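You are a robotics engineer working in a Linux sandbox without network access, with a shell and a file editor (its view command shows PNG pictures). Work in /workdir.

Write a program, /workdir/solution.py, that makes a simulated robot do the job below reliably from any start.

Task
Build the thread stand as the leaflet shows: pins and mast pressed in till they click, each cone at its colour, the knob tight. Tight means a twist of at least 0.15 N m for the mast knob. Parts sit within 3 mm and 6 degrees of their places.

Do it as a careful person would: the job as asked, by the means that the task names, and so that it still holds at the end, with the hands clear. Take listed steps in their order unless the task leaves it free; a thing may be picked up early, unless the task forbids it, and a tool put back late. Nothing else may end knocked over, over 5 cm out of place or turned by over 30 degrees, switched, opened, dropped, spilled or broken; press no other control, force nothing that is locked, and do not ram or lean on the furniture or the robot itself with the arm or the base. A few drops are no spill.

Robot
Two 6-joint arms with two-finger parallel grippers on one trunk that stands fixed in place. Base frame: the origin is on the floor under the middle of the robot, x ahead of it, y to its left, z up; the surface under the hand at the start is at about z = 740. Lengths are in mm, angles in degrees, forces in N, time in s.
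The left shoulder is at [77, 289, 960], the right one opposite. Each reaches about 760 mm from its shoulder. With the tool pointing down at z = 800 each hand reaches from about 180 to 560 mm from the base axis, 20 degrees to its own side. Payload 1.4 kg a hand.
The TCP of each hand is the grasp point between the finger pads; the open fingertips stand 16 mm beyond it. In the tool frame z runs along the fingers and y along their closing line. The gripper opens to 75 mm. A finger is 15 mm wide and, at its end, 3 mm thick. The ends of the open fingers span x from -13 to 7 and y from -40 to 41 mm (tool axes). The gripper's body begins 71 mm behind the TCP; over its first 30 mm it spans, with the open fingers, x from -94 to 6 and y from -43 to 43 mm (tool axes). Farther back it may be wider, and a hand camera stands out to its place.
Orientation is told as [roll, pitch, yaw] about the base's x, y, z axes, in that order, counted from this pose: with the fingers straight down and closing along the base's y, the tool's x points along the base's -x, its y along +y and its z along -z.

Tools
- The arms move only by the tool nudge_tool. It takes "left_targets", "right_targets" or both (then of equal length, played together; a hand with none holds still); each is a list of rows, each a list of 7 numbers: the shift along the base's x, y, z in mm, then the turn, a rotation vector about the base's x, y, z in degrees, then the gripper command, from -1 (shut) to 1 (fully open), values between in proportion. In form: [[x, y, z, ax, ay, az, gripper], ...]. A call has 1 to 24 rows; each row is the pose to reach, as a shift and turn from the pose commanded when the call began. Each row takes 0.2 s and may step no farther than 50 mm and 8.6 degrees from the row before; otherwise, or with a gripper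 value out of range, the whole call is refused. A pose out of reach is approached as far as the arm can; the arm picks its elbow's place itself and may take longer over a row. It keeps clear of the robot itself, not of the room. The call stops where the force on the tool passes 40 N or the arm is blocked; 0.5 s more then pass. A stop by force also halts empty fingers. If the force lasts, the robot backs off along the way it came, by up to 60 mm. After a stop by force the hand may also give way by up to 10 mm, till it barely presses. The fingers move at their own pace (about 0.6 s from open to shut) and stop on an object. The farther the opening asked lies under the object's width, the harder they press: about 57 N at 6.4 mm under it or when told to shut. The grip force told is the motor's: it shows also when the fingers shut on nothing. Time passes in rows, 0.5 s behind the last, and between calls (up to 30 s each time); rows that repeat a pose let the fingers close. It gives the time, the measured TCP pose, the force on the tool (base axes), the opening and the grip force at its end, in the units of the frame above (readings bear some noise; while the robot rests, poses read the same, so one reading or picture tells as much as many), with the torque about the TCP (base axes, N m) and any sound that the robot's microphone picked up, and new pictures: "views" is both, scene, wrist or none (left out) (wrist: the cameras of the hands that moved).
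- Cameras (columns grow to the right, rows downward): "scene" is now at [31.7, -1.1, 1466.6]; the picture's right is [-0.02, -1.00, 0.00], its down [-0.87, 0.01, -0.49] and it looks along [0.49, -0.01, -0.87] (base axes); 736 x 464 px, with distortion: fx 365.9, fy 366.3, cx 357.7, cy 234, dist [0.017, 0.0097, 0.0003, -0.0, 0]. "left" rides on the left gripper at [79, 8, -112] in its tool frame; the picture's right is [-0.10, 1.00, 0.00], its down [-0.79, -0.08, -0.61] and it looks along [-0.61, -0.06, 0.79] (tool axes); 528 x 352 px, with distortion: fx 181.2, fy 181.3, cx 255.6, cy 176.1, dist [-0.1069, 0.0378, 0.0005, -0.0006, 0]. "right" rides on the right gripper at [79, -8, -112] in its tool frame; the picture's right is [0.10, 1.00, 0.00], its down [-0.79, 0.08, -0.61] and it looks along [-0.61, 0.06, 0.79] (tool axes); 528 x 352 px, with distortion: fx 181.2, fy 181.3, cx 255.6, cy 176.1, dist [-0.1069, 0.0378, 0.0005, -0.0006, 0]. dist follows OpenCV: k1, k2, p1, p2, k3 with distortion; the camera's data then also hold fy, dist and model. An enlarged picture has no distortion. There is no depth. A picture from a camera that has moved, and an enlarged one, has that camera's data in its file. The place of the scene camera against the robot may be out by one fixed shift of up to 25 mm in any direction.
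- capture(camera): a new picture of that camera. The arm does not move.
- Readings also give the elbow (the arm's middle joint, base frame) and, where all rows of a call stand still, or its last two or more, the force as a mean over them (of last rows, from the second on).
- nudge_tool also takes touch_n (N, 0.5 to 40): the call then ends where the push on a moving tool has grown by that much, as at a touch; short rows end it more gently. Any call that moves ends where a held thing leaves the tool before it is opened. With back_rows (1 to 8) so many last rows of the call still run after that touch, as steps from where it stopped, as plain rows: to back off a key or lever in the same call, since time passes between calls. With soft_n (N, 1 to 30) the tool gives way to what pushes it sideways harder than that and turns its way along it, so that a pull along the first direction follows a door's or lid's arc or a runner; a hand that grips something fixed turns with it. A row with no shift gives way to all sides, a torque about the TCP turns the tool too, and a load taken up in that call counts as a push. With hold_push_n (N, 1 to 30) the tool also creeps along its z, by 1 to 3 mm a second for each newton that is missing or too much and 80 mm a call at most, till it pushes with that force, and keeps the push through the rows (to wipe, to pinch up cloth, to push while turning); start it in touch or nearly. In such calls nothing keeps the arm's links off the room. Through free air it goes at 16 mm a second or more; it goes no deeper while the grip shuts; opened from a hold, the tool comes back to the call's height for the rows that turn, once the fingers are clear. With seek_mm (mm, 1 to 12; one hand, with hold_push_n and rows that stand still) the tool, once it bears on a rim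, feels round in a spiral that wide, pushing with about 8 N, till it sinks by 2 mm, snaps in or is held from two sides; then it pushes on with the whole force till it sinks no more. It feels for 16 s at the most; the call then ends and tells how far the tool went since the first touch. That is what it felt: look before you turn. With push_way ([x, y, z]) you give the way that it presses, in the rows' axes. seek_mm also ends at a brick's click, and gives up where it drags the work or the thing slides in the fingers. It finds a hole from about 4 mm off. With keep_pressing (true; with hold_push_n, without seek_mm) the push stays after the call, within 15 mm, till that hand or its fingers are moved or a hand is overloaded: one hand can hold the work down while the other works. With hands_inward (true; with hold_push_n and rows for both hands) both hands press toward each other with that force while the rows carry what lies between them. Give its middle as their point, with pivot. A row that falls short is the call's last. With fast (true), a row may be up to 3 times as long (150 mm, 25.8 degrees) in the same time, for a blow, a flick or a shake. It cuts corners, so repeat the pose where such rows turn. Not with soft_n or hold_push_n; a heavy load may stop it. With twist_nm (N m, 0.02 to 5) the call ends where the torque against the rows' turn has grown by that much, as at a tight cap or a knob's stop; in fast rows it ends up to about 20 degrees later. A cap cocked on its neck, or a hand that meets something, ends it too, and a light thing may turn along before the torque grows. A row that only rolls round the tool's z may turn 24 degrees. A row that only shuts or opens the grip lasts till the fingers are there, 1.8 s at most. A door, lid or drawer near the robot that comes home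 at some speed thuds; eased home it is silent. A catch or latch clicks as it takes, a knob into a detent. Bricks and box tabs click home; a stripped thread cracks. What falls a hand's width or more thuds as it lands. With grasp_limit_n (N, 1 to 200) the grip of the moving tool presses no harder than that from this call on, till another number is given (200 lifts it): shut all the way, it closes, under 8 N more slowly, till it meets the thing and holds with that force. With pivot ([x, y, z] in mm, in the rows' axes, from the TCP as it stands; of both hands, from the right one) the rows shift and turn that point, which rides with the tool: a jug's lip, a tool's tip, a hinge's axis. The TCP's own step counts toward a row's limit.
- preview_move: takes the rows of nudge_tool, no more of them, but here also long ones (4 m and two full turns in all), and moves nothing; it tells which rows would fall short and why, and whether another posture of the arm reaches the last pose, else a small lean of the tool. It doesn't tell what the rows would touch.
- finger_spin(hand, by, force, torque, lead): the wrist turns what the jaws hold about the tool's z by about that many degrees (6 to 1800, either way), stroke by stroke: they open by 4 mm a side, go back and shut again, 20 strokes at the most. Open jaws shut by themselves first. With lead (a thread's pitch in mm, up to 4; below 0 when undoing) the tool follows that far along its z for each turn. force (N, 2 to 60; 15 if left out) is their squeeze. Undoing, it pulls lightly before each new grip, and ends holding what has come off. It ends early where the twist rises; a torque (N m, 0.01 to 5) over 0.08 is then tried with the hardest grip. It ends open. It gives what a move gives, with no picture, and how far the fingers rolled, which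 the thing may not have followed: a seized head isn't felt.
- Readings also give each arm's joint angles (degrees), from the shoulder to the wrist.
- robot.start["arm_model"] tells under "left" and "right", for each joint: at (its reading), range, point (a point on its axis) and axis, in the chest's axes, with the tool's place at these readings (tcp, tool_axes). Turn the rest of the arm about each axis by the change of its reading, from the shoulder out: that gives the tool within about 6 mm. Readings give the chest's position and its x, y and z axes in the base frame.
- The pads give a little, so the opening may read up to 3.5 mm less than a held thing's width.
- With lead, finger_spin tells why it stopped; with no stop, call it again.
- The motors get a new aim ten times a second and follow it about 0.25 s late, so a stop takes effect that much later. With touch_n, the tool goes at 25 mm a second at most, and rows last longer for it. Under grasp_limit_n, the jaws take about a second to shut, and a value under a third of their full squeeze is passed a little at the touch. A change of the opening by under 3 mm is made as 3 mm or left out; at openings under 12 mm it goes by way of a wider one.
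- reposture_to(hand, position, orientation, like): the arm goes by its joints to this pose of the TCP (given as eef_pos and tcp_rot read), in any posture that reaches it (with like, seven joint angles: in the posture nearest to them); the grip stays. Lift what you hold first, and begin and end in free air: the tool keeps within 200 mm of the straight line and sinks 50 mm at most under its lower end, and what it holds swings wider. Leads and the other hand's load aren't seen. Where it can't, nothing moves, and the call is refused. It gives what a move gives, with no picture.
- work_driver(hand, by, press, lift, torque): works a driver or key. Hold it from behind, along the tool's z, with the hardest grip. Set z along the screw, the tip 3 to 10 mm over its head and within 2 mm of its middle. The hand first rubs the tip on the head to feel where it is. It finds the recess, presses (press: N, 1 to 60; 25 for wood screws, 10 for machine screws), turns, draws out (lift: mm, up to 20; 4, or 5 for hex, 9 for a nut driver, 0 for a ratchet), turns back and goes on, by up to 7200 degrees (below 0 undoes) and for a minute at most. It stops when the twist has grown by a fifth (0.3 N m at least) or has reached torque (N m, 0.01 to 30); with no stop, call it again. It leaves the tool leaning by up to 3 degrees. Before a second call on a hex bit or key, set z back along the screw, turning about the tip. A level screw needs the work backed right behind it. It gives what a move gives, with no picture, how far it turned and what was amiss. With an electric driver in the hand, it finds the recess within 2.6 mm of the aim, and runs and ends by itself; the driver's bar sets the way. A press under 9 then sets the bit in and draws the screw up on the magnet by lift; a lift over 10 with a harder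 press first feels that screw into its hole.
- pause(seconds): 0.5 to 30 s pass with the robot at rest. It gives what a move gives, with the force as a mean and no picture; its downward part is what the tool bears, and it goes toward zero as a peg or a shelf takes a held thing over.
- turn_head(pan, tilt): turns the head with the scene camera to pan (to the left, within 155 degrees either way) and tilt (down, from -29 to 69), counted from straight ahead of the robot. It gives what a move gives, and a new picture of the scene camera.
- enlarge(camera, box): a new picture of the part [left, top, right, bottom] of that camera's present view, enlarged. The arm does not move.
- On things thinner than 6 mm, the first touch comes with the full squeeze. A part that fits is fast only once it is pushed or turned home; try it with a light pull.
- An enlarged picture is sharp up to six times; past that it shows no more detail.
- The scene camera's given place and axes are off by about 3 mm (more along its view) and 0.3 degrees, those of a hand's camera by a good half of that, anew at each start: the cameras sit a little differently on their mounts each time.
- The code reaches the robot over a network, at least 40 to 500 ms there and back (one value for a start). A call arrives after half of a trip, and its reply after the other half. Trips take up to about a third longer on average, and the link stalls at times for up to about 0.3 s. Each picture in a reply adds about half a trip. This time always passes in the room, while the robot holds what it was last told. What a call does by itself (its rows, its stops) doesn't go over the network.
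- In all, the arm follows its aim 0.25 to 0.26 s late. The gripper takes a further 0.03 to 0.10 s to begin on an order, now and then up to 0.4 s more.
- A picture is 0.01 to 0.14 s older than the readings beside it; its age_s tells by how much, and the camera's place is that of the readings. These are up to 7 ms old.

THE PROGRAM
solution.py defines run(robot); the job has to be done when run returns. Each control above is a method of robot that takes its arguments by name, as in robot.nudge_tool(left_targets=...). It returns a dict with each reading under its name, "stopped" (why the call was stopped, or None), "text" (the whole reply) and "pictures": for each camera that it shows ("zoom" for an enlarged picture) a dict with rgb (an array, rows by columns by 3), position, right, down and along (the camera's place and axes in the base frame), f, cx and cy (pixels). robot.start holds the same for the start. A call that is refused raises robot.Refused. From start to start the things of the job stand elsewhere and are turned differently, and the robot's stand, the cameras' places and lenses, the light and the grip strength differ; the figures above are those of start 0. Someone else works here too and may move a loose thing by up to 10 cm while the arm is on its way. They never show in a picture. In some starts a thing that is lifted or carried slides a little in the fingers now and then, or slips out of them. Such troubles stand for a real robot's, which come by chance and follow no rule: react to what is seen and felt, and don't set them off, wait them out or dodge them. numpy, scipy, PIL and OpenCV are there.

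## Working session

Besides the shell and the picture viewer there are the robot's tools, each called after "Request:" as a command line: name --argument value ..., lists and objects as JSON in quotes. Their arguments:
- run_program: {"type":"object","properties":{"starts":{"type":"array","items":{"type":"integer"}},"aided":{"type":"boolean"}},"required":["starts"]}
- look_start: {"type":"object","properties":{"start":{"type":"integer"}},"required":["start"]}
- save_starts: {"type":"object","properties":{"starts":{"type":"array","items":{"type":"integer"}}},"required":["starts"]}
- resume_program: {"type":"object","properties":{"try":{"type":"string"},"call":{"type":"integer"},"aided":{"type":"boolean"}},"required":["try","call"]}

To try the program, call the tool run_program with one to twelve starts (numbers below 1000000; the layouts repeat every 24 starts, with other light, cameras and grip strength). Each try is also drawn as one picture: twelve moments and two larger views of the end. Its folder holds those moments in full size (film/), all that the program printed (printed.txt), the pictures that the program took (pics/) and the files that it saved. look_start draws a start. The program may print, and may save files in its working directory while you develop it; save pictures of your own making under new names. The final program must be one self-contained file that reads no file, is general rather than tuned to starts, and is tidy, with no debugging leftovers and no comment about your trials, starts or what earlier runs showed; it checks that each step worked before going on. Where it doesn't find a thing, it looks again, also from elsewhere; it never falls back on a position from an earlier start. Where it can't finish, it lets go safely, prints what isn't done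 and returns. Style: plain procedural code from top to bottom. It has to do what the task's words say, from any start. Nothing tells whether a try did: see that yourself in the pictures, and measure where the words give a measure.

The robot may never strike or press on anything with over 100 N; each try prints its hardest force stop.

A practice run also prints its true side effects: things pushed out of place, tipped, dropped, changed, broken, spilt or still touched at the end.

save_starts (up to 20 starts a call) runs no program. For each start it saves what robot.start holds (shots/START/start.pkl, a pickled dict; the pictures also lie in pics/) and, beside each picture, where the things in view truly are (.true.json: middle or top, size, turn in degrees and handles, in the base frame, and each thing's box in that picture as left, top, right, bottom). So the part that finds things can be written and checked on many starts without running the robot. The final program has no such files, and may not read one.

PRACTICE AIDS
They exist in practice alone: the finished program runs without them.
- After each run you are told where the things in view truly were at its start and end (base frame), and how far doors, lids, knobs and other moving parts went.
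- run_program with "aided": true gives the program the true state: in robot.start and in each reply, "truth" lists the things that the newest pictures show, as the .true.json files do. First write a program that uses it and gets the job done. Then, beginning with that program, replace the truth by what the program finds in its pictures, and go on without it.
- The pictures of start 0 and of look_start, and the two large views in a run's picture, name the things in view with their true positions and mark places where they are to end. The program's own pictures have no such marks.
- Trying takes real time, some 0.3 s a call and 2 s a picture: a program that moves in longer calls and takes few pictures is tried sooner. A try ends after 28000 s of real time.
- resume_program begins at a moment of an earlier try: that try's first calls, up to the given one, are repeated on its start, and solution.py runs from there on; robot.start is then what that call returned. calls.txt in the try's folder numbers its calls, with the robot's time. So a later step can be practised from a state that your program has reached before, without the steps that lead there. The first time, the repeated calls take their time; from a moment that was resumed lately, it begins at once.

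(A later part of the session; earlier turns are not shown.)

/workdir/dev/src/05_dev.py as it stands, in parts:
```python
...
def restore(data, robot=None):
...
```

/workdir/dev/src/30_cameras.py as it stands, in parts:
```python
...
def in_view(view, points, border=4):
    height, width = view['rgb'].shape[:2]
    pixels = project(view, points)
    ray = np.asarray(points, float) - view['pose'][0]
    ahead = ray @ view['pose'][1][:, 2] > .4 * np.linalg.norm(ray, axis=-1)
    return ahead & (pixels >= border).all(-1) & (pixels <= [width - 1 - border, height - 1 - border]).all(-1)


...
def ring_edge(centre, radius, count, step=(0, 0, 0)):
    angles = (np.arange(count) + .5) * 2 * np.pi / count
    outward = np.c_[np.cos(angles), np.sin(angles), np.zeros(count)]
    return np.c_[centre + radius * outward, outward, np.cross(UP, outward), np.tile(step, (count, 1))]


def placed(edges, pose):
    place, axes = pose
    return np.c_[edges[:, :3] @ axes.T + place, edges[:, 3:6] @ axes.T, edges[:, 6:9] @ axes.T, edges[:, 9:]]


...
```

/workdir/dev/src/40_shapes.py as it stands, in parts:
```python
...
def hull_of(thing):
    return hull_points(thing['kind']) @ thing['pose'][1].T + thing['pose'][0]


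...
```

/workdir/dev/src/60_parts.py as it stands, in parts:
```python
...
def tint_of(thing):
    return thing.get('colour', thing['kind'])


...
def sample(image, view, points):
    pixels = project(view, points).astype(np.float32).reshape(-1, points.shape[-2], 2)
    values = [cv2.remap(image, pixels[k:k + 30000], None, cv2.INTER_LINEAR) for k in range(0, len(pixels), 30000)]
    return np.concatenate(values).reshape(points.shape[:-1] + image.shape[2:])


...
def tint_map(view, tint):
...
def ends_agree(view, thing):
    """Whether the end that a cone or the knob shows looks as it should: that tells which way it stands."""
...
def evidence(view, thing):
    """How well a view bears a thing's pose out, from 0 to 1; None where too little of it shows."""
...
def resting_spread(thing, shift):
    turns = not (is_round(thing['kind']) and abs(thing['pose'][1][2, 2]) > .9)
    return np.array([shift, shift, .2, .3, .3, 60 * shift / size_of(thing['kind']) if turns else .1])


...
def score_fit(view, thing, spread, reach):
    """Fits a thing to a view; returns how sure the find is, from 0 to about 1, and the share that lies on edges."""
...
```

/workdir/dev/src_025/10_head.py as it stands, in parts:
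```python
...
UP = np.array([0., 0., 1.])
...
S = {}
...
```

```bash
cd /workdir/dev; cat src/70_plan.py
```

```text
# ---------------------------------------------------------------- planning

# Points of the pads (x and z in the tool's axes), from their middle to the corners of their tip.
PADS = ((-2.5, 2), (-2.5, 7), (-2.5, 11), (1.5, 12.7), (-6, 12.7))

# Where a thing may be taken: how far along its y, how high, from which side, and what that costs.
HOLDS = {
    'pin': ((0, 60, 0, 0), (0, 48, 0, .5), (0, 70, 0, .5)),
    'disc': ((0, 2.4, 0, 0), (0, 3.6, 0, 1), (0, 4.8, 0, 3)),
    'holder': ((0, 14, 0, 0), (0, 21, 0, 1)),
    'cone': ((0, 50, 0, 0), (0, 38, 0, 1), (0, 64, 0, .5), (0, 22, 0, 3)),
    'mast': tuple((0, z, yaw, cost) for z, cost in ((110, 0), (80, .5), (138, .5)) for yaw in (0, 90)),
    'bar': tuple((y, 4, 90, abs(y) / 40) for y in (-120, -90, -60, -30, 0)),
    'knob': ((0, 11.5, 0, 0),),
}
PAD_COSTS = {'disc': (0, 0, 0, 1.5, 1.5), 'holder': (0, 0, .7, 3, 3), 'bar': (0, 0, 1, 4, 4), 'knob': (0, 0, .5, 2, 2)}
LOW_THINGS = ('mat', 'cleats', 'base', 'pedestal', 'disc')
SPARE = 7.
CORNERWISE = 24.
HOP = 6.


@functools.cache
def grasps(kind):
    """All ways to hold a thing: the tool's poses in the thing's axes, the widths and the costs.

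    The hand's camera should see the knob from the side.  A holder that lies may also be taken by its ends.
    """
    poses, widths, costs = [], [], []
    form, low, high, a, b = next(piece for piece in SHAPES[kind] if piece[2] > HOLDS[kind][0][1])
    tilts = np.arange(-60, 61, 5.) if kind in ('disc', 'bar') else np.arange(-150, 160, 7.5)
    skews = (0, -CORNERWISE, CORNERWISE) if kind == 'bar' else (0,)
    for (y, z, yaw, cost), tilt, skew in itertools.product(HOLDS[kind], tilts, skews):
        for (x, depth), extra in zip(PADS, PAD_COSTS.get(kind, (0, .7, 2, 5, 5))):
            axes = turn([0, skew, 0]) @ leaning(yaw, tilt)
            poses.append(([0, y, z] - axes @ [x, 0, depth], axes))
            widths.append(2 * (np.interp(z - 8, (low, high), (a, b)) if form == 'round' else a if yaw else b))
            costs.append(cost + extra + 8 * bool(skew) + 6 * (kind == 'knob' and tilt < 0))
    for side, (x, depth) in itertools.product((-90, 90), PADS[:3]) if kind == 'holder' else ():
        axes = turn([side, 0, 0])
        poses.append((height_of(kind) / 2 * UP - axes @ [x, 0, depth], axes))
        widths.append(height_of(kind))
        costs.append(2 + depth / 10)
    return stacked(poses), np.array(widths), np.array(costs)


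def twins(kind, pose):
    """The poses that look like a pose."""
    turns = np.array([about_z(yaw) for yaw in range(0, 360, 15 if is_round(kind) else 180)])
    return compose(pose, (np.zeros((len(turns), 3)), turns))


def way_out(thing, pose):
    """How far a thing has to be lifted from a pose till it is free."""
    holes = np.array([on_base(0, y)[0] for y in PIN_HOLES])
    if thing['kind'] in STEEL and pose[1][2, 2] > .9:
        top = DECK if ground(pose[0]) == DECK else MAT + height_of('rack' if thing['kind'] == 'pin' else 'block')
        return top - pose[0][2]
    if np.linalg.norm((holes - pose[0])[:, :2], axis=1).min() < SHAPES[thing['kind']][0][3] + 3:
        return PIN_TOP - pose[0][2]
    return max(0., on_base(0, 0, height_of('mast') - SOCKET)[0][2] - pose[0][2]) if pose[0][2] > PIN_TOP else 0.


def grasp_costs(hand, thing, pose, last=False, choices=None):
    """What each grasp costs with the thing at a pose, and the tool's pose for it.

    At their last place, discs and holders may slide down the last bit of their pin by themselves,
    while pins and the mast need the hand's camera to look down at their foot, past the cones.
    """
    poses, widths = choices or grasps(thing['kind'])[:2]
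    drop = last * {'disc': 8., 'holder': 4.}.get(thing['kind'], 0.)
    places, axes = twins(thing['kind'], pose)
    tools = compose((places[:, None], axes[:, None]), poses)
    costs = np.full(tools[0].shape[:2], np.inf)
    margin = reach_margin(hand, tools)
    able = (margin > 0) & (tools[1][..., 2, 2] < -.2) & (np.abs(tools[1][..., 2, 1]) < .55)
    able &= compose(tools, ((-2, 0, 15), EYE3))[0][..., 2] + drop > ground(pose[0], 20) - 12 * (ground(pose[0]) < DECK)
    chosen = tools[0][able], tools[1][able]
    if able.any():
        margin = np.minimum(margin[able], reach_margin(hand, raised(chosen, way_out(thing, pose) + 15)))
        points, radii = arm_points(hand, chosen, np.broadcast_to(widths + 2 * SPARE, able.shape)[able])
        points[..., 2] += drop
        others = standing_things([thing])
        wary = radii + np.minimum(np.linalg.norm(points[0] - points[0, 0], axis=1) / 15, 6) * (radii > 0)
        floor = np.minimum((points[..., 2] - wary).min(1) - TABLE, 10)
        floor = np.minimum(floor, gaps(points, wary, [t for t in others if t['kind'] in LOW_THINGS], 10.))
        able[able] = keep = (floor > -.3) & (margin > 0)
        points, floor, margin = points[keep], floor[keep], margin[keep]
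    if able.any():
        tall, chosen = [t for t in others if t['kind'] not in LOW_THINGS], (tools[0][able], tools[1][able])
        gap = gaps(points, radii, tall, 25.)
        own = gaps(points, radii, [dict(thing, pose=raised(pose, drop))], 4.)
        angles, steep = joints_for(hand, chosen)[0], np.degrees(np.arccos(-chosen[1][:, 2, 2]))
        cost = 5 * np.exp(-margin / 10) + 3 * np.exp(-floor / 1.5) + 12 * np.exp(-gap / 4) + 2 * np.exp(-gap / 12)
        cost += ((angles[:, 4] - 90) / 50) ** 2 + (angles[:, 5] / 100) ** 2 + ((steep - 25) / 35) ** 2
        cost += (np.maximum(angles[:, 0], 0) / 62) ** 4
        if last and thing['kind'] in STEEL:
            eyes, looks = compose(chosen, S[hand]['mount'])
            sights = np.linspace(pose[0] + 25 * UP, eyes + 25 * UP, 30, axis=1)
            cost += 6 * np.exp(-np.maximum(gaps(sights, np.zeros(30), tall, 25.), 0) / 6) * (thing['kind'] == 'mast')
            cost += (np.maximum(looks[:, 2, 2], 0) / .13) ** 2
        costs[able] = np.where((gap > 0) & (own > 2), cost, np.inf)
    best, each = costs.argmin(0), np.arange(len(widths))
    return costs[best, each], (tools[0][best, each], tools[1][best, each])


def free_places(thing, lying):
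    """Places where a thing can be put down, to be taken anew or by the other hand."""
    kind, others = thing['kind'], standing_things([thing])
    if kind in STEEL and not lying:
        holes = [on_base(0, y, 4 - SOCKET) for y in PIN_HOLES * (kind == 'pin')]
        return [hole for hole in holes if not any(length(hole[0] - t['pose'][0]) < 15 for t in others)]
    spots = np.array([on_base(x, y, MAT - DECK)[0] for x in range(-220, 1, 12) for y in range(-216, 217, 12)])
    far = np.max([np.linalg.norm((spots - shoulder(hand))[:, :2], axis=1) for hand in HANDS], 0)
    places = []
    rests = [rest for rest in RESTS[kind] if rest not in (STANDING, HEADSTAND)]
    for yaw, rest in itertools.product(range(0, 360, 30), rests) if lying else [(0, STANDING)]:
        axes = S['base'][1] @ about_z(yaw) @ turn(rest)
        hulls = hull_of(dict(kind=kind, pose=resting_pose(kind, axes, np.zeros(3)))) + spots[:, None]
        room = gaps(hulls, np.zeros(hulls.shape[1]), [t for t in others if t['kind'] != 'mat'], 45.)
        worth = np.where((room > 12) & on_mat(hulls, 25 if lying else 8).all(1), room - far / 10, -np.inf)
        for _ in range(2 if lying else 4):
            if np.isfinite(worth.max()):
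                best = spots[worth.argmax()]
                places.append(resting_pose(kind, axes, best))
                worth[np.linalg.norm(spots - best, axis=1) < 90] = -np.inf
    return places


def plan(thing, goal, limit=np.inf):
    """The first move of the cheapest way to bring a thing to its goal, if that costs less than the limit.

    Grasps like those that have failed with the thing cost more, so that the next try differs.
    """
    kind = thing['kind']
    (spots, turns), widths, extras = grasps(kind)
    extras = np.array([extras, extras], float)
    for side, k in thing['failures']:
        apart = np.linalg.norm(spots - spots[k], axis=1) / 20 + np.linalg.norm(turns - turns[k], axis=(1, 2)) / .4
        extras[side] += 4 * np.exp(-apart)
    places = [thing['pose'], goal]
    tables = [[grasp_costs(hand, thing, thing['pose']) for hand in HANDS],
              [grasp_costs(hand, thing, goal, True) for hand in HANDS]]
    best = None
    for stage in range(2 + (kind not in ('disc', 'bar'))):
        least = sum(min(costs.min() for costs, _ in table) for table in tables[:2])
        if least + (HOP, 2 * HOP + 3, 2 * HOP + 6)[stage] >= limit:
            break
        for place in free_places(thing, stage == 2) if stage else ():
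            places.append(place)
            tables.append([grasp_costs(hand, thing, place) for hand in HANDS])
        costs = np.array([[costs for costs, _ in table] for table in tables]) + extras / 2
        moves = costs[:, None] + costs + HOP
        rest = np.where(np.arange(len(places)) == 1, 0, np.inf)
        for _ in range(3):
            rest = np.minimum(rest, (moves.min((2, 3)) + rest).min(1))
        totals = moves[0] + rest[:, None, None]
        to, side, k = np.unravel_index(totals.argmin(), totals.shape)
        if totals.min() < limit:
            limit = totals.min()
            take, give = ((tables[at][side][1][0][k], tables[at][side][1][1][k]) for at in (0, to))
            best = dict(cost=limit, thing=thing, hand=HANDS[side], choice=(side, k), width=widths[k], take=take,
                        give=give, origin=thing['pose'], place=places[to], last=to == 1)
    return best
```

```bash
cd /workdir/dev; cat src/80_handling.py
```

```text
# ---------------------------------------------------------------- taking and putting

SQUEEZE = {'pin': 200, 'mast': 200, 'bar': 30, 'disc': 8, 'holder': 15, 'cone': 15, 'knob': 20}
AIM = {'pin': .9, 'disc': .9, 'mast': .7, 'bar': .8, 'knob': .6}
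STIFFNESS = np.array([300., 430., 260., 20., 20., 20.])  # of the joints, in N m a radian

# Where a part is offered to its hole or pin, try after try: so far away from the shoulder, and to the left.
OFFERS = ((0, 0), (0, 0), (1.5, 0), (-1.5, 0), (0, 1.3), (0, -1.3), (2.8, 0), (-2.8, 0))


def within_reach(hand, pose, pull=0., margin=0.):
    """The pose drawn toward the shoulder by pull; to be in reach by a margin it is drawn further or tilted outward."""
    inward = unit((shoulder(hand) - pose[0]) * [1, 1, 0])
    pulls, tilts = (grid.ravel() for grid in np.meshgrid(np.arange(0, 200, 2.), np.arange(21)))
    turns = np.array([turn(2 * k * np.cross(UP, inward)) for k in range(21)])
    poses = pose[0] + (pull + pulls[:, None]) * inward, turns[tilts] @ pose[1]
    best = np.argmin(pulls + 4 * tilts - 100 * np.minimum(reach_margin(hand, poses), margin))
    return poses[0][best], poses[1][best]


def is_near(a, b, shift, angle):
    step = difference(a, b)
    return length(step[:3]) < shift and length(step[3:]) < angle


def route(hand, corners):
    """Poses from corner to corner, along straight lines of the joints."""
    path = corners[:1]
    for start, end in zip(corners, corners[1:]):
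        a, b, step = joints_for(hand, start)[0], joints_for(hand, end)[0], difference(end, start)
        count = 1 + int(max(length(step[:3]) / 32, length(step[3:]) / 6, np.abs(b - a).max() / 9))
        path += [true_of(hand, forward(hand, a + (b - a) * (k + 1) / count)) for k in range(count)]
    return path


def clear_way(hand, goal, margin):
    """The lowest way to a pose that keeps the arm and its load clear of things, with its corners well in reach."""
    start, best = tool(hand), (-np.inf, None)
    ways = ((885, 0), (930, 0), (930, 60), (970, 0), (970, 70), (1020, 0), (1020, 90), (1070, 40), (1070, 140), (1120, 80))
    for level, pull in ((0, 0),) * is_near(start, goal, 20, 12) + ways:
        corners = [within_reach(hand, raised(end, level - end[0][2]), pull, margin)
                   for end in (start, goal) if level > end[0][2]]
        path = route(hand, [start, *corners, goal])
        poses = stacked(path)
        points, radii = bulk(hand, poses)
        gap = np.minimum(gaps(points, radii, standing_things(), 30.), (points[..., 2] - radii).min(1) - TABLE)
        needed = [gap[k] - 2 + .2 * np.linalg.norm(poses[0] - poses[0][k], axis=1) for k in (0, -1)]
        slack = (gap - np.minimum(np.minimum(*needed), 25)).min()
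        if slack > best[0] + 1:
            best = (slack, path[1:])
        if slack >= 0:
            break
    note('travel', hand, level, pull, best[0], len(best[1]))  #DEV
    return best[1]


def travel(hand, goal):
    """Goes to a pose in free air; where the arm falls short on the way, it goes on from there."""
    anchor(hand)
    for margin in (10, 20, 35):
        stopped = move(hand, *clear_way(hand, goal, margin), rest=2)
        if stopped:
            raise Trouble(f'the {hand} hand was stopped on its way: {stopped}')
        anchor(hand)
        if is_near(tool(hand), goal, 25, 12):
            return
        note('say', 'FELL SHORT', difference(goal, tool(hand)))  #DEV
    raise Trouble(f'the {hand} hand does not get to its place')


def park(hand):
    """Takes a hand to its side, out of the head camera's sight and of the other hand's way."""
    pose = np.array([215., -515. * side_of(hand), 1005.]), leaning(-50 * side_of(hand), 0)
    if length(tool(hand)[0] - pose[0]) > 40:
        travel(hand, pose)


def calibrate(hand):
    """Looks at the base in three postures, to learn the errors of an arm's readings."""
    fingers = []
    for x, y, z, yaw, tilt in ((-170, -50, 200, 0, 15), (-130, 10, 140, -25, 30), (-120, -110, 130, 25, 35)):
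        place = on_base(x, y * side_of(hand), z)[0]
        travel(hand, within_reach(hand, (place, leaning(heading(place - shoulder(hand)) + yaw * side_of(hand), tilt))))
        find_mount(hand, fingers)
        view = locate(hand)
        if hand not in S['grey'] and view['located']:
            balance(view)
    if hand not in S['grey']:
        raise Trouble(f'the {hand} camera does not find the base')
    park(hand)


def lower(hand, goal, point=(0, 0, 0), touch=9.):
    """Takes a point of the tool gently down as for a pose; returns how much is left, and whether it touched."""
    goal = shifted(tool(hand), miss_of(hand, goal, point))
    for _ in range(4):
        before = tool(hand)[0][2]
        stopped = move(hand, goal, shift=5., touch_n=touch)
        left = -miss_of(hand, goal, point)[2]
        if not stopped or left < 1.5 or before - tool(hand)[0][2] < 1.5 or S[hand]['lost']:
            break
    return left, bool(stopped)


def lift(hand, height, pace=16.):
    """Takes the tool straight up, as far as its reach allows; returns why it stopped."""
    return move(hand, *[within_reach(hand, raised(tool(hand), share * height)) for share in (.3, .6, 1)], shift=pace, rest=0)


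def holds_something(hand):
    thing = S[hand]['holds']
    return thing is not None and not S[hand]['lost'] and thing['width'] - 6 < opening(hand) < thing['width'] + 5


def check_hold(hand):
    if not holds_something(hand):
        raise Trouble(f'the {S[hand]["holds"]["kind"]} is not between the fingers')


def depth_play(view, point, spread):
    """The play of a camera that is unsure only of how far away a point is."""
    ray = unit(point - view['pose'][0])
    return .01 * EYE3 + spread ** 2 * np.outer(ray, ray)


def ways_to_slip(thing, place, axes):
    """How a thing may have moved in the fingers of a tool: groups of poses, each with shifts to try, the likelier first.

    From the hand a slide of a pin or the mast looks like a swivel; but these swivel far only when they are bumped.
    """
    pose, pads, still = thing['pose'], place + 7 * axes[:, 2], np.zeros((1, 3))

    def swivelled(count, pace):
        return [compose((pads, turn(k * pace * axes[:, 1])), shifted(pose, -pads)) for k in range(-count, count + 1)]

    if thing['kind'] not in STEEL:
        slides = np.array([(x, 0, z) for x in range(-14, 15, 2) for z in range(-14, 15, 2)]) @ axes.T
        return [(swivelled(8, min(7.5, 160 / size_of(thing['kind']))), slides)]
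    pace = 80 / length(pose[0] - pads)
    groups = [[shifted(pose, slide * pose[1][:, 2]) for slide in np.arange(-33, 20, 1.5)], swivelled(32, pace)]
    return [(starts, still) for starts in (swivelled(2, pace), *groups[::-1 if thing['bumped'] else 1])]


def measure_held(hand, loaded=False):
    """Finds how a thing lies in the fingers, where it may have slid and swivelled; returns whether it was seen.

    The hand's camera cannot well tell how far away it is, so the head's camera looks too.
    """
    thing = S[hand]['holds']
    located = locate(hand, loaded)['located']
    frame = tool(hand)
    thing['pose'] = pose = held_pose(hand)
    hull = np.vstack([hull_of(thing), point_of(thing, -25 * (thing['kind'] in STEEL))])
    hull = hull[np.linalg.norm(hull - pose[0], axis=1) < 95]
    views = [close_up(hand, hull, 16)]
    plays = [depth_play(views[0], pose[0], 2.)]
    if located and not loaded:
        views.append(head_view(hull, 30))
        plays.append(.4 * EYE3)
    note('before', 'held', thing, views)  #DEV
    fits = []
    for starts, slides in ways_to_slip(thing, *frame):
        share = refit(thing, views, plays, starts, slides, (2, 1, 2, .7, 3, .7), frame)
        fits.append((share, thing['pose']))
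        thing['pose'] = pose
        if share > .75:
            break
    share, thing['pose'] = max(fits, key=lambda fit: fit[0])
    note('after', 'held', thing, views, share, hand)  #DEV
    note('say', 'groups', [round(fit[0], 2) for fit in fits]) if len(fits) > 1 else None  #DEV
    thing['in_hand'] = compose(inverse(frame), thing['pose'])
    return share >= FAIR


def gauge(hand):
    """The true pose of a held thing that may bear on something, which bends the arm more than its readings tell."""
    arm, thing = S[hand], S[hand]['holds']
    unloaded = arm['errors'], arm['doubt'], thing['in_hand']
    if thing['kind'] in STEEL:
        locate(hand, True)
    else:
        measure_held(hand, True)
    pose = held_pose(hand)
    note('look', hand, thing)  #DEV
    arm['errors'], arm['doubt'], thing['in_hand'] = unloaded
    return pose


def fingertips(pose, width=0.):
    """The height of the fingers' lowest point at a pose."""
    return (np.vstack(finger_points(width)) @ pose[1][2]).min() + pose[0][2]


def height_over(thing, pose):
    """How far the tool has to rise from a grasp till its fingers are well above the thing."""
    return max(hull_of(thing)[:, 2].max() - fingertips(pose) + 10, 28.)


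def sight(hand, thing):
    """Makes a thing's pose exact in a close-up of a hand's camera; one that lies may lean on something."""
    depth = 3. if locate(hand)['located'] else 1.
    view = close_up(hand, hull_of(thing), 18)
    middle, across = middle_of(thing), unit(np.cross(UP, thing['pose'][1][:, 2]))
    lying = abs(thing['pose'][1][2, 2]) < .9
    turns = [turn(pitch * across + yaw * UP) for pitch in (-20, -10, 0, 10, 20) for yaw in (-8, 0, 8)] if lying else [EYE3]
    starts = [compose((middle, turned), shifted(thing['pose'], -middle)) for turned in turns]
    slides = np.array(list(itertools.product(np.arange(-9, 9.1, 1.5), repeat=2))) @ view['pose'][1][:, :2].T
    lean = 4. if lying else 1.5
    note('before', 'take', thing, [view])  #DEV
    share = refit(thing, [view], [depth_play(view, middle, depth)], starts, slides, (2.5, 2.5, 1.5, lean, lean, 3))
    note('after', 'take', thing, [view], share, hand)  #DEV
    if share < FAIR:
        thing['missed_at'] = middle
        raise Trouble(f'the {thing["kind"]} is not where it was')


def take(step):
    """Takes a thing as planned and lifts it free."""
    hand, thing = step['hand'], step['thing']
    kind, planned = thing['kind'], compose(inverse(step['take']), thing['pose'])
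    rise = height_over(thing, step['take'])
    S[hand].update(grip=grip_for(step['width'] + 2 * SPARE), lost=False)
    travel(hand, within_reach(hand, raised(step['take'], rise)))
    sight(hand, thing)
    grasp = compose(thing['pose'], inverse(planned))
    settle(hand, within_reach(hand, raised(grasp, rise - 5)), 2.)
    left, touched = lower(hand, grasp)
    if left > 5 or is_hindered():
        raise Trouble(f'the hand met something on its way down to the {kind}')
    settle(hand, raised(grasp, left + 1.5) if touched else grasp, 1.2)
    set_opening(hand, 0, grasp_limit_n=SQUEEZE[kind])
    slip = difference(compose(inverse(tool(hand)), thing['pose']), planned) * [1, 0, 1, 0, 1, 0]
    thing.update(in_hand=displaced(planned, slip), width=step['width'], home=False, handled=True, bumped=False)
    step['origin'], S[hand]['holds'] = thing['pose'], thing
    note('state', hand, 'shut', grasp)  #DEV
    check_hold(hand)
    stopped = move(hand, raised(tool(hand), way_out(thing, thing['pose']) + 4), shift=8., rest=0)
    if stopped or lift(hand, 22):
        raise Trouble(f'the {kind} did not come up with the fingers')


def release(hand):
    """Opens the fingers and takes them up."""
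    thing = S[hand]['holds']
    set_opening(hand, min(opening(hand), thing['width'] + 5) + 2 * SPARE - 1, grasp_limit_n=200)
    S[hand]['holds'] = None
    lift(hand, height_over(thing, tool(hand)) + (0 if thing['kind'] in STEEL else way_out(thing, thing['pose']) / 2))


def press(hand, seat):
    """Pushes a held pin or mast down from its seat's pose, harder and harder, till it clicks.

    The soft joints give way to the push, so each is commanded further by as much as it will give.
    """
    angles = joints_for(hand, seat)[0]
    give = np.degrees(np.degrees(-joint_slopes(hand, angles, S[hand]['holds']['in_hand'][0])[2]) / 1000 / STIFFNESS)
    for force in range(2, 60, 6):
        stopped = 'snap' in S['heard'] or drive(hand, [angles + force * give], rest=2)['stopped']
        note('press', hand, force, seat, give)  #DEV
        if stopped or tool(hand)[0][2] < seat[0][2] - 11:
            break
    drive(hand, [angles + 3 * give], rest=2)
    note('press', hand, 'eased', seat, give)  #DEV
    return 'snap' in S['heard']


def dip(hand, mouth):
    """Lines the held thing up over its hole or pin and dips it in; returns whether it went in.

    The shoulder dips it in alone, as the other joints would stick and jerk.
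    """
    thing = S[hand]['holds']
    kind, foot = thing['kind'], thing['in_hand'][0]
    way = joint_slopes(hand, read_angles(hand), foot)[:, 1]
    along = way / way[2]
    settle(hand, shifted(mouth, 3.5 * along), AIM.get(kind, 1.3), foot, along)
    command, depth = joints(hand, S[hand]['command'])[0], 4.5 - miss_of(hand, mouth, foot)[2]
    ahead = command[1] - read_angles(hand)[1]
    steps = np.linspace(.4, 1, 3) * (JOINT_PLAY[1] - ahead - depth / way[2])
    drive(hand, [command + [0, step, 0, 0, 0, 0] for step in steps])
    note('say', 'dipped', miss_of(hand, mouth, foot), S['reading'][hand + '_force'])  #DEV
    if kind != 'knob':
        move(hand, shifted(tool(hand), miss_of(hand, raised(mouth, -8), foot)), shift=2.)
    check_hold(hand)
    place, axes = gauge(hand)
    miss = compose(mouth, thing['in_hand'])[0] - place
    note('say', 'dip', miss, 'read', miss_of(hand, mouth, foot), 'tilt', np.degrees(np.arccos(min(axes[2, 2], 1))), S['reading'][hand + '_force'])  #DEV
    if kind == 'knob':
        return miss[2] > 1.5 and length(miss[:2]) < 2.2 and axes[2, 2] > .985
    level = axes[2, 2] > (.9 if kind == 'disc' and length(miss[:2]) < 4 else .985)
    if kind in STEEL and level and miss[2] < -1.5 and S['reading'][hand + '_force'][2] > 8:
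        # Its foot already stands beside the hole, so it lies farther along the camera's line of sight.
        ray = foot - S[hand]['mount'][0]
        thing['in_hand'] = shifted(thing['in_hand'], ray * miss[2] / (tool(hand)[1] @ ray)[2])
        note('say', 'foot is lower', miss[2])  #DEV
    return (miss[2] > 4 and level) or 'snap' in S['heard']


def set_down(hand, goal, entry, last):
    """Lowers the held thing, over its pin or into its hole if it has one; returns whether it got there."""
    thing = S[hand]['holds']
    kind, foot, seat = thing['kind'], thing['in_hand'][0], compose(goal, thing['in_hand'])[0][2]
    S['heard'] = ''
    if not entry or kind == 'cone':
        settle(hand, raised(goal, entry + 5), 1.5, foot)
    elif not dip(hand, raised(goal, entry)):
        return False
    if kind in STEEL and entry:
        if entry > SOCKET + 1:
            lower(hand, raised(goal, 2), foot, 6.)
        return not last or press(hand, goal)
    if kind == 'knob' and last:
        return True
    if kind == 'bar' and last:
        lower(hand, raised(goal, -1), foot, 6.)
        above = gauge(hand)[0][2] - seat
        note('say', 'bar above its seat', above)  #DEV
        return above < 2.3
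    if kind == 'cone' and last:
        if lower(hand, raised(goal, 6), foot)[0] > 5:
            return False
        locate(hand)
        settle(hand, raised(goal, 3), .6, foot)
        note('state', hand, 'lowered', goal)  #DEV
        return True
    threaded = entry and kind in ('disc', 'holder')
    left, _ = lower(hand, raised(goal, max(0., seat + 1.5 - fingertips(goal, opening(hand))) if threaded else 0.), foot)
    note('state', hand, 'lowered', goal)  #DEV
    return left < (entry - 15 if threaded else 8)


def aim(step):
    """The tool's pose that has the held thing at its place, however it lies in the fingers by now."""
    hand, thing, (place, axes) = step['hand'], step['thing'], step['place']
    now = step['give'][1] @ thing['in_hand'][1]
    if is_round(thing['kind']):
        axes = swing(now[:, 2], axes[:, 2]) @ now
    else:
        axes = max(twins(thing['kind'], (place, axes))[1], key=lambda twin: (twin * now).sum())
    pose = compose((place, axes), inverse(thing['in_hand']))
    if not is_near(pose, step['give'], 8, 10):
        hold = stacked([inverse(thing['in_hand'])]), np.array([thing['width']])
        costs, tools = grasp_costs(hand, thing, step['place'], step['last'], hold)
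        note('say', 'replan', difference(pose, step['give']), costs)  #DEV
        if not np.isfinite(costs[0]):
            raise Trouble(f'the {thing["kind"]} lies badly in the fingers')
        pose = step['give'] = tools[0][0], tools[1][0]
    return pose


def hover(step, height):
    """Brings the held thing over its place and measures it there; returns whether it was seen."""
    hand = step['hand']
    for _ in range(3):
        goal = aim(step)
        travel(hand, within_reach(hand, raised(goal, height)))
        check_hold(hand)
        seen = measure_held(hand)
        if is_near(aim(step), goal, 12, 12):
            return seen
    raise Trouble(f'the {step["thing"]["kind"]} does not stay put in the fingers')


def put(step):
    """Brings the held thing to its place and lets it go."""
    hand, thing = step['hand'], step['thing']
    entry, unseen = way_out(thing, step['place']), 0
    for ahead, aside in OFFERS if entry else OFFERS[:2]:
        unseen += not hover(step, entry + 20)
        if unseen > 1:
            break
        goal = shifted(aim(step), about_z(heading(step['place'][0] - shoulder(hand))) @ [ahead, aside, 0])
        note('say', 'offer', ahead, aside)  #DEV
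        if move(hand, raised(goal, entry + 7), shift=8., rest=2):
            raise Trouble(f'the {thing["kind"]} met something or slipped')
        locate(hand)
        if set_down(hand, goal, entry, step['last']):
            check_hold(hand)
            felt = step['last'] and thing['kind'] not in ('cone', 'knob')
            thing.update(pose=step['place'], home=felt or 'snap' in S['heard'], placings=thing['placings'] + step['last'])
            release(hand)
            return
        check_hold(hand)
        thing['bumped'] = True
        lift(hand, goal[0][2] + entry + 20 - tool(hand)[0][2], 8.)
    raise Trouble(f'the {thing["kind"]} does not go into its place')


def let_go(hand):
    """Opens the fingers where they are and takes them up."""
    width = opening(hand) if S[hand]['holds'] is None else S[hand]['holds']['width']
    S[hand]['holds'] = None
    set_opening(hand, max(width, opening(hand)) + 2 * SPARE, grasp_limit_n=200)
    lift(hand, 60)


def lay_down(hand):
    """Lowers the held thing to a free spot of the mat, just as it lies in the fingers."""
    thing = S[hand]['holds']
    spots = [place for place, _ in free_places(dict(thing, kind='disc'), False)]
    spot = min(spots, key=lambda place: length(place - shoulder(hand)), default=tool(hand)[0])
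    axes = leaning(heading(spot - shoulder(hand)), 20)
    hull = hull_of(dict(thing, pose=held_pose(hand, (np.zeros(3), axes))))
    low = min(hull[:, 2].min(), fingertips((np.zeros(3), axes)))
    goal = np.r_[(spot - hull.mean(0))[:2], ground(spot) + 1 - low], axes
    travel(hand, within_reach(hand, raised(goal, 40)))
    lower(hand, within_reach(hand, goal))
    thing['pose'] = held_pose(hand)


def recover(step):
    """After something went wrong, puts down what the hand still holds and leaves the hand in free air."""
    hand, thing = step['hand'], step['thing']
    thing.update(failures=thing['failures'] + [step['choice']], last_seen=tool(hand)[0])
    places = [step['origin']]
    if holds_something(hand) and thing['kind'] != 'bar':
        places += [place for lying in range(1 + (thing['kind'] != 'disc')) for place in free_places(thing, lying)]
    tries = 0
    for place in places:
        way = dict(step, give=step['take'], place=place, last=False)
        with contextlib.suppress(Trouble, S['robot'].Refused):
            if holds_something(hand) and tries < 3:
                aim(way)
                tries += 1
                note('say', 'putting back', place[0] - S['base'][0])  #DEV
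                put(way)
                return
    with contextlib.suppress(Trouble, S['robot'].Refused):
        if holds_something(hand):
            note('say', 'laying down')  #DEV
            lay_down(hand)
    let_go(hand)
```

```bash
cd /workdir; grep -h "knob height" runs/02[346]_start*/log.txt | awk '{print $6,$7}' | tr '\n' ';'; echo; cat dev/off.py; cat dev/d1.py; ls runs/026_start59 | grep -E "inspect|survey" | tail -12
```

```text
0.84 1.56;0.93 0.43;0.92 0.65;0.91 0.48;0.95 0.44;0.91 0.22;0.89 0.92;0.93 0.37;0.9 0.29;0.94 0.3;0.72 0.52;0.93 0.63;0.94 0.58;0.93 0.29;0.92 -0.19;0.88 0.94;0.79 0.64;0.86 0.32;0.96 0.26;0.94 0.91;0.94 0.46;
"""offline harness: from off import *"""
import sys,glob,pickle,os
sys.path.insert(0,'/workdir/dev')
from mont import mont
for f in ['/workdir/dev/src/10_head.py','/workdir/dev/src/05_dev.py']+sorted(glob.glob('/workdir/dev/src/[2-9]*.py')):
    exec(compile(open(f).read(),f,'exec'))
def log(*a): print(*a)
class Fake:
    def __init__(s,start): s.start=start
def load_start(n):
    st=pickle.load(open(f'/workdir/shots/{n%24}/start.pkl','rb'))
    S.clear(); S.update(robot=Fake(st),reading=st,fixed=[],parts=[],head_error=np.zeros(6)); start_arms(); return st
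def survey(n):
    load_start(n); d=pickle.load(open(f'/workdir/runs/006_start{n}/survey.pkl','rb'))
    b=[t for t in d['truth'] if t['name']=='thread guide bar'][0]['centre']; S['true_base']=(np.array([b[0]+170,b[1]-10,769.]),EYE3)
    S['head']=d['scene']; vs=[view_of(p,'scene') for p in d['tiles']+d['close']]
    whole=view_of(d['scene'],'scene')
    S['base']=spot_base(whole); fit_base([whole],(10,10,3,15,.1,.1),(7,5,4,3,2,2))
    for v in vs: v['pose']=displaced(camera_pose(v),S['head_error'])
    S['labels']=('yellow','green','red','blue')
    sh=fit_base(vs[:8],(5,5,1,8,.25,.25),(8,6,4,3,2,1.5),S['labels'])
    for v in vs+[whole]: v['pose']=displaced(camera_pose(v),S['head_error'])
    S['marks']=placed(base_edges(S['labels']),S['base'])
    S['fixed']=[dict(kind='mat',pose=on_base(-70,0,TABLE-DECK)),dict(kind='cleats',pose=on_base(-9.5,0,MAT-DECK)),dict(kind='base',pose=on_base(-9.5,0,MAT-DECK))]
    return d,vs,whole
def from_truth(p): return compose(compose(S['base'],inverse(S['true_base'])),(np.array(p,float),EYE3))
def draw(view,*sets,box=None,k=1):
    im=np.ascontiguousarray(view['rgb'][:,:,::-1]); o=np.zeros(2)
    if box is not None:
        px=project(view,box); o=np.maximum(px.min(0)-12,0).astype(int); e=(px.max(0)+12).astype(int); im=im[o[1]:e[1],o[0]:e[0]]
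        k=min(520/im.shape[0],600/im.shape[1])
    im=cv2.resize(im,None,fx=k,fy=k,interpolation=cv2.INTER_CUBIC)
    for i,e in enumerate(sets):
        for p in project(view,e[:,:3]): cv2.circle(im,tuple(np.round(np.clip((p-o+.5)*k-.5,-999,9999)).astype(int)),1,[(255,0,255),(0,255,0),(0,0,255)][i%3],-1)
    return im
def revive(v):
    v=dict(v); v['image']=cv2.GaussianBlur(v['rgb'].astype(np.float32)/255,(0,0),.6); return v
def over(n):
    load_start(n); d=pickle.load(open(f'/workdir/runs/011_start{n}/over.pkl','rb')); S.update(d['S']); S['grey']={}
    d['whole']=revive(d['whole']); d['over']=revive(d['over']); d['close']=[(t,revive(v)) for t,v in d['close']]; balance(d['over']); return d
from off import *
import off
def nt(what,*a):
    if what=='candidate': print(round(a[1][0][0],2),round(a[2],2),(middle_of(dict(a[0],pose=a[1][0][1]))-S['base'][0]).round(),a[1][0][1][1][:,2])
off.note=nt
run='/workdir/runs/026_start57/'
fs=sorted(glob.glob(run+'*_survey.pkl')); k=fs.index(run+'0619_survey.pkl')
b,_=restore(fs[k-1]); v,_=restore(fs[k]); t=part('mast'); t['pose']=None
print(search(v,t,RESTS['mast'][1:],0))
t['pose']=resting_pose('mast',about_z(-7)@turn((0,90,0)),on_base(393-490,-315+140,-18)[0]); print(score_fit(v,t,resting_spread(t,3),5),middle_of(t)-S['base'][0])
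ims=[]
pairs=[(b,v)]
for r,n in (('026_start49','0538'),('026_start49','0824'),('026_start57','0256')):
    fs=sorted(glob.glob(f'/workdir/runs/{r}/*_survey.pkl')); k=[i for i,f in enumerate(fs) if os.path.basename(f)[:4]>n][0]
    pairs.append((restore(fs[k-1])[0],restore(fs[k])[0]))
for b,v in pairs:
    A,B=[cv2.GaussianBlur(x['image'],(0,0),1) for x in (b,v)]
    d=np.linalg.norm(A-B,axis=2)/(.15+np.linalg.norm(A+B,axis=2)/2); print(np.percentile(d,[50,90,99]).round(3).tolist())
    ims.append(np.clip(d*1200,0,255).astype(np.uint8))
cv2.imwrite('/tmp/a.png',np.vstack([np.hstack(ims[:2]),np.hstack(ims[2:])]))
0657_survey.jpg
0657_survey.pkl
0785_inspect.jpg
0785_inspect.pkl
0785_survey.jpg
0785_survey.pkl
0812_inspect.jpg
0812_inspect.pkl
0812_survey.jpg
0812_survey.pkl
1041_inspect.jpg
1041_inspect.pkl
```

```bash
cd /workdir/dev; rm -rf src_026; cp -r src src_026; cat > /tmp/y1.py <<'E'
import sys; sys.path.insert(0,'/workdir/dev')
from off import *
import off
off.note=lambda *a: None
ims=[]
for f in ['/workdir/runs/026_start59/1041_inspect.pkl']+sorted(glob.glob('/workdir/runs/026_start59/*_inspect.pkl'))[:0]:
    v,_=restore(f)
    for t in S['parts']:
        if t['kind']=='cone' and in_view(v,hull_of(t)).all():
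            eye=(v['pose'][0]-t['pose'][0])@t['pose'][1]
            tinted=tint_map(v,tint_of(t))
            ring=lambda image,z,r: sample(image,v,placed(ring_edge(z*UP,r,12),t['pose'])[:,:3]).mean(0)
            print(t['colour'],evidence(v,t),ends_agree(v,t),ring(tinted,75,14),ring(tinted,85,3),ring(v['hsv'],75,14),ring(v['image'],75,14),ring(v['image'],85,3),score_fit(v,t,resting_spread(t,2.),3.5),S['grey'])
            ims+= [v['rgb'][:,:,::-1].copy(), cv2.cvtColor((tinted*255).astype(np.uint8),cv2.COLOR_GRAY2BGR)]
cv2.imwrite('/tmp/a.png',np.hstack(ims[:2]))
E
python3 /tmp/y1.py; grep -h "inspect yellow" ../runs/02[346]_start*/log.txt | awk '{print $6"/"$7}' | tr '\n' ' '
```

```text
yellow 0.6346626281738281 0.9666666984558105 0.5833333 0.0 [53.   0.6  0.7] [0.7 0.6 0.2] [0.2 0.1 0.1] (0.6427527400783207, 0.8310502283105022) {'scene': array([0.3, 0.2, 0.2], dtype=float32), 'left': array([0.2, 0.2, 0.2], dtype=float32), 'right': array([0.2, 0.2, 0.2], dtype=float32)}
green 0.7131901979446411 1.0 0.8151042 0.0 [111.3   0.5   0.5] [0.3 0.5 0.2] [0.2 0.1 0.1] (0.8474431832558518, 0.8807339449541285) {'scene': array([0.3, 0.2, 0.2], dtype=float32), 'left': array([0.2, 0.2, 0.2], dtype=float32), 'right': array([0.2, 0.2, 0.2], dtype=float32)}
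0.7/0.72 0.71/0.7 0.73/0.71 0.78/0.69 -0.5/0.04 0.62/0.91 0.92/0.92 0.92/0.91 0.81/0.68 0.87/0.73 0.84/0.67 0.87/0.73 0.88/0.73 0.86/0.74 0.86/0.76 0.85/0.7 -0.5/0.05 0.93/0.92 0.84/0.66 0.87/0.69 0.85/0.74 0.82/0.69 0.85/0.7 0.8/0.7 0.81/0.67 0.82/0.67 0.72/0.61 0.7/0.64 0.72/0.67 0.88/0.72 0.81/0.67 0.8/0.66 0.89/0.75 0.86/0.72 0.8/0.67 0.83/0.69 0.81/0.67 0.8/0.69 0.83/0.69 0.83/0.69 0.85/0.69 0.85/0.7 0.87/0.74 0.87/0.68 0.81/0.66 0.83/0.7 0.89/0.73 0.88/0.73 0.87/0.75 0.94/0.88 0.89/0.84 0.89/0.84 0.89/0.84 0.9/0.86 0.93/0.85 0.92/0.85 0.92/0.85 0.93/0.85 0.92/0.84 0.96/0.89 0.95/0.86 0.95/0.86 0.94/0.86 0.93/0.85 0.69/0.87 0.74/0.84 0.72/0.83 0.72/0.84 0.72/0.82 0.79/0.85 0.82/0.87 0.81/0.85 0.83/0.86 0.8/0.85 0.81/0.87 0.85/0.87 0.86/0.86 0.79/0.88 0.7/0.91 0.68/0.87 0.69/0.88 0.69/0.88 0.67/0.86 0.94/0.87 0.86/0.8 0.86/0.8 0.86/0.8 0.86/0.82 0.96/0.88 0.94/0.85 0.94/0.85 0.95/0.88 0.94/0.86 
```

View /tmp/a.png

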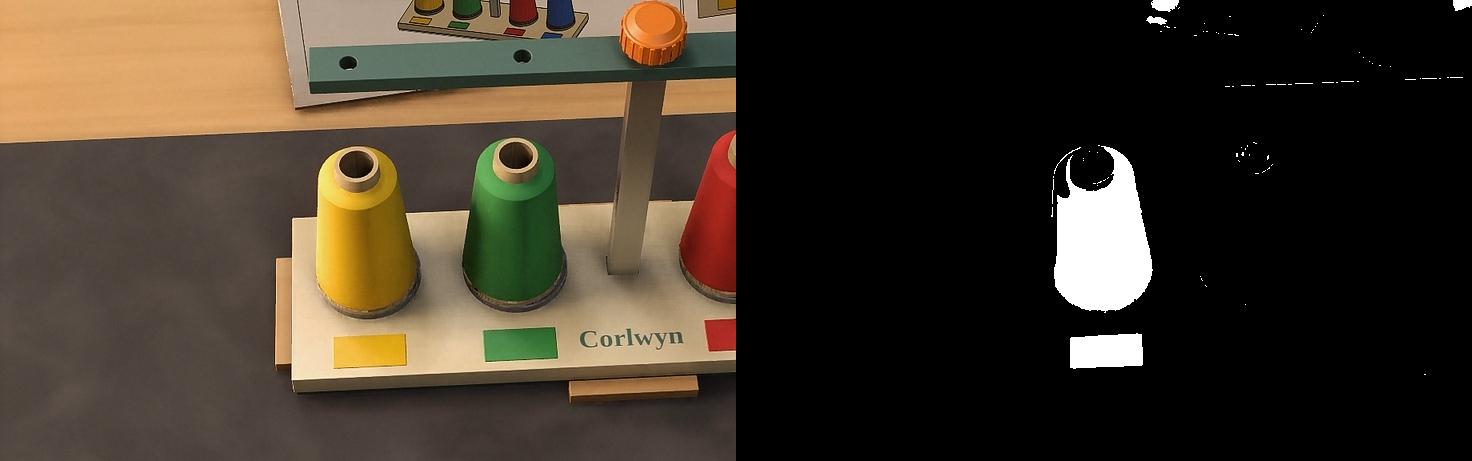

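```bash
cd /workdir/dev; cat > /tmp/y1.py <<'E'
import sys; sys.path.insert(0,'/workdir/dev')
from off import *
import off
np.set_printoptions(precision=2)
off.note=lambda *a: None
v,_=restore('/workdir/runs/026_start59/1041_inspect.pkl'); tint_map(v,'yellow')
for p in ((327,170),(325,190),(330,180),(340,230),(390,170)): print(v['image'][p[1],p[0]],v['hsv'][p[1],p[0]])
print(S['grey'])
for f in sorted(glob.glob('/workdir/runs/02[346]_start*/')):
    fs=sorted(glob.glob(f+'*_survey.pkl'))
    v,_=restore(fs[0]); t=[t for t in S['parts'] if t.get('colour')=='yellow'][0]
    if t['pose'] is None: print(f,'none'); continue
    tint_map(v,'yellow'); pts=placed(ring_edge(75*UP,14,24),t['pose'])[:,:3]
    h=sample(v['hsv'],v,pts); r=sample(v['image'],v,pts)
    print(f[-12:],S['grey']['scene'],round(t['score'],2),'hue',np.percentile(h[:,0],[10,50,90]).round(),'sat',np.percentile(h[:,1],[10,50,90]),'raw',np.percentile(r,85,axis=0))
E
python3 /tmp/y1.py
```

```text
[0.96 0.87 0.43] [64.73  0.46  0.9 ]
[0.97 0.89 0.45] [66.16  0.45  0.92]
[0.95 0.84 0.36] [61.92  0.53  0.88]
[0.88 0.63 0.1 ] [48.3   0.86  0.79]
[0.63 0.49 0.09] [53.03  0.82  0.57]
{'scene': array([0.28, 0.24, 0.22], dtype=float32), 'left': array([0.22, 0.22, 0.21], dtype=float32), 'right': array([0.24, 0.21, 0.19], dtype=float32)}
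023_start39/ [0.3  0.28 0.25] 0.8 hue [49. 52. 68.] sat [0.24 0.62 0.8 ] raw [0.98 0.89 0.54]
023_start45/ [0.33 0.3  0.29] 0.91 hue [42. 51. 60.] sat [0.42 0.62 0.78] raw [0.98 0.88 0.44]
023_start52/ [0.3  0.27 0.26] 0.94 hue [40. 49. 51.] sat [0.45 0.73 0.78] raw [0.97 0.78 0.31]
023_start55/ [0.21 0.3  0.36] 0.96 hue [44. 46. 53.] sat [0.39 0.73 0.79] raw [0.72 0.83 0.45]
023_start56/ [0.3  0.28 0.27] 0.97 hue [44. 48. 49.] sat [0.37 0.75 0.78] raw [0.95 0.78 0.34]
023_start67/ [0.26 0.26 0.24] 0.93 hue [41. 48. 51.] sat [0.34 0.7  0.81] raw [0.92 0.83 0.36]
023_start68/ [0.28 0.26 0.23] 0.85 hue [44. 51. 55.] sat [0.32 0.65 0.79] raw [0.9  0.78 0.38]
023_start85/ [0.28 0.25 0.23] 0.87 hue [42. 49. 64.] sat [0.38 0.7  0.83] raw [0.98 0.83 0.44]
024_start24/ [0.26 0.24 0.23] 0.96 hue [42. 48. 50.] sat [0.42 0.74 0.79] raw [0.86 0.7  0.3 ]
024_start26/ [0.33 0.32 0.31] 0.95 hue [40. 50. 57.] sat [0.41 0.62 0.74] raw [0.92 0.84 0.41]
024_start30/ [0.26 0.25 0.23] 0.86 hue [42. 47. 49.] sat [0.35 0.74 0.79] raw [0.93 0.76 0.38]
024_start33/ [0.22 0.21 0.19] 0.89 hue [42. 48. 49.] sat [0.46 0.75 0.81] raw [0.89 0.72 0.29]
024_start35/ [0.25 0.24 0.23] 0.91 hue [42. 48. 51.] sat [0.46 0.72 0.8 ] raw [0.96 0.83 0.38]
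024_start40/ [0.36 0.32 0.28] 0.95 hue [50. 53. 56.] sat [0.33 0.68 0.76] raw [0.99 0.84 0.35]
024_start42/ [0.33 0.3  0.28] 0.85 hue [48. 52. 65.] sat [0.35 0.64 0.77] raw [0.99 0.91 0.44]
024_start46/ [0.25 0.23 0.2 ] 0.96 hue [41. 48. 49.] sat [0.47 0.75 0.82] raw [0.85 0.69 0.26]
024_start47/ [0.26 0.24 0.22] 0.98 hue [44. 48. 50.] sat [0.43 0.75 0.79] raw [0.9  0.7  0.26]
026_start36/ [0.27 0.26 0.24] 0.91 hue [42. 48. 49.] sat [0.43 0.76 0.8 ] raw [0.96 0.79 0.32]
026_start49/ [0.25 0.23 0.22] 0.94 hue [43. 48. 50.] sat [0.42 0.75 0.79] raw [0.84 0.69 0.29]
026_start50/ [0.31 0.29 0.27] 0.96 hue [42. 49. 51.] sat [0.43 0.7  0.77] raw [0.98 0.79 0.36]
026_start53/ [0.28 0.3  0.3 ] 0.76 hue [40. 48. 60.] sat [0.27 0.59 0.81] raw [0.9  0.97 0.61]
026_start54/ [0.31 0.3  0.28] 0.77 hue [48. 51. 61.] sat [0.28 0.56 0.76] raw [0.93 0.9  0.51]
026_start57/ [0.3  0.26 0.21] 0.82 hue [46. 52. 70.] sat [0.36 0.62 0.79] raw [0.99 0.89 0.41]
026_start59/ [0.26 0.23 0.21] 0.66 hue [43. 50. 71.] sat [0.34 0.63 0.82] raw [0.97 0.87 0.49]
026_start66/ [0.32 0.28 0.26] 0.94 hue [41. 50. 53.] sat [0.38 0.75 0.78] raw [0.97 0.76 0.33]
026_start70/ [0.27 0.24 0.22] 0.99 hue [37. 49. 50.] sat [0.46 0.75 0.79] raw [0.95 0.73 0.28]
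```

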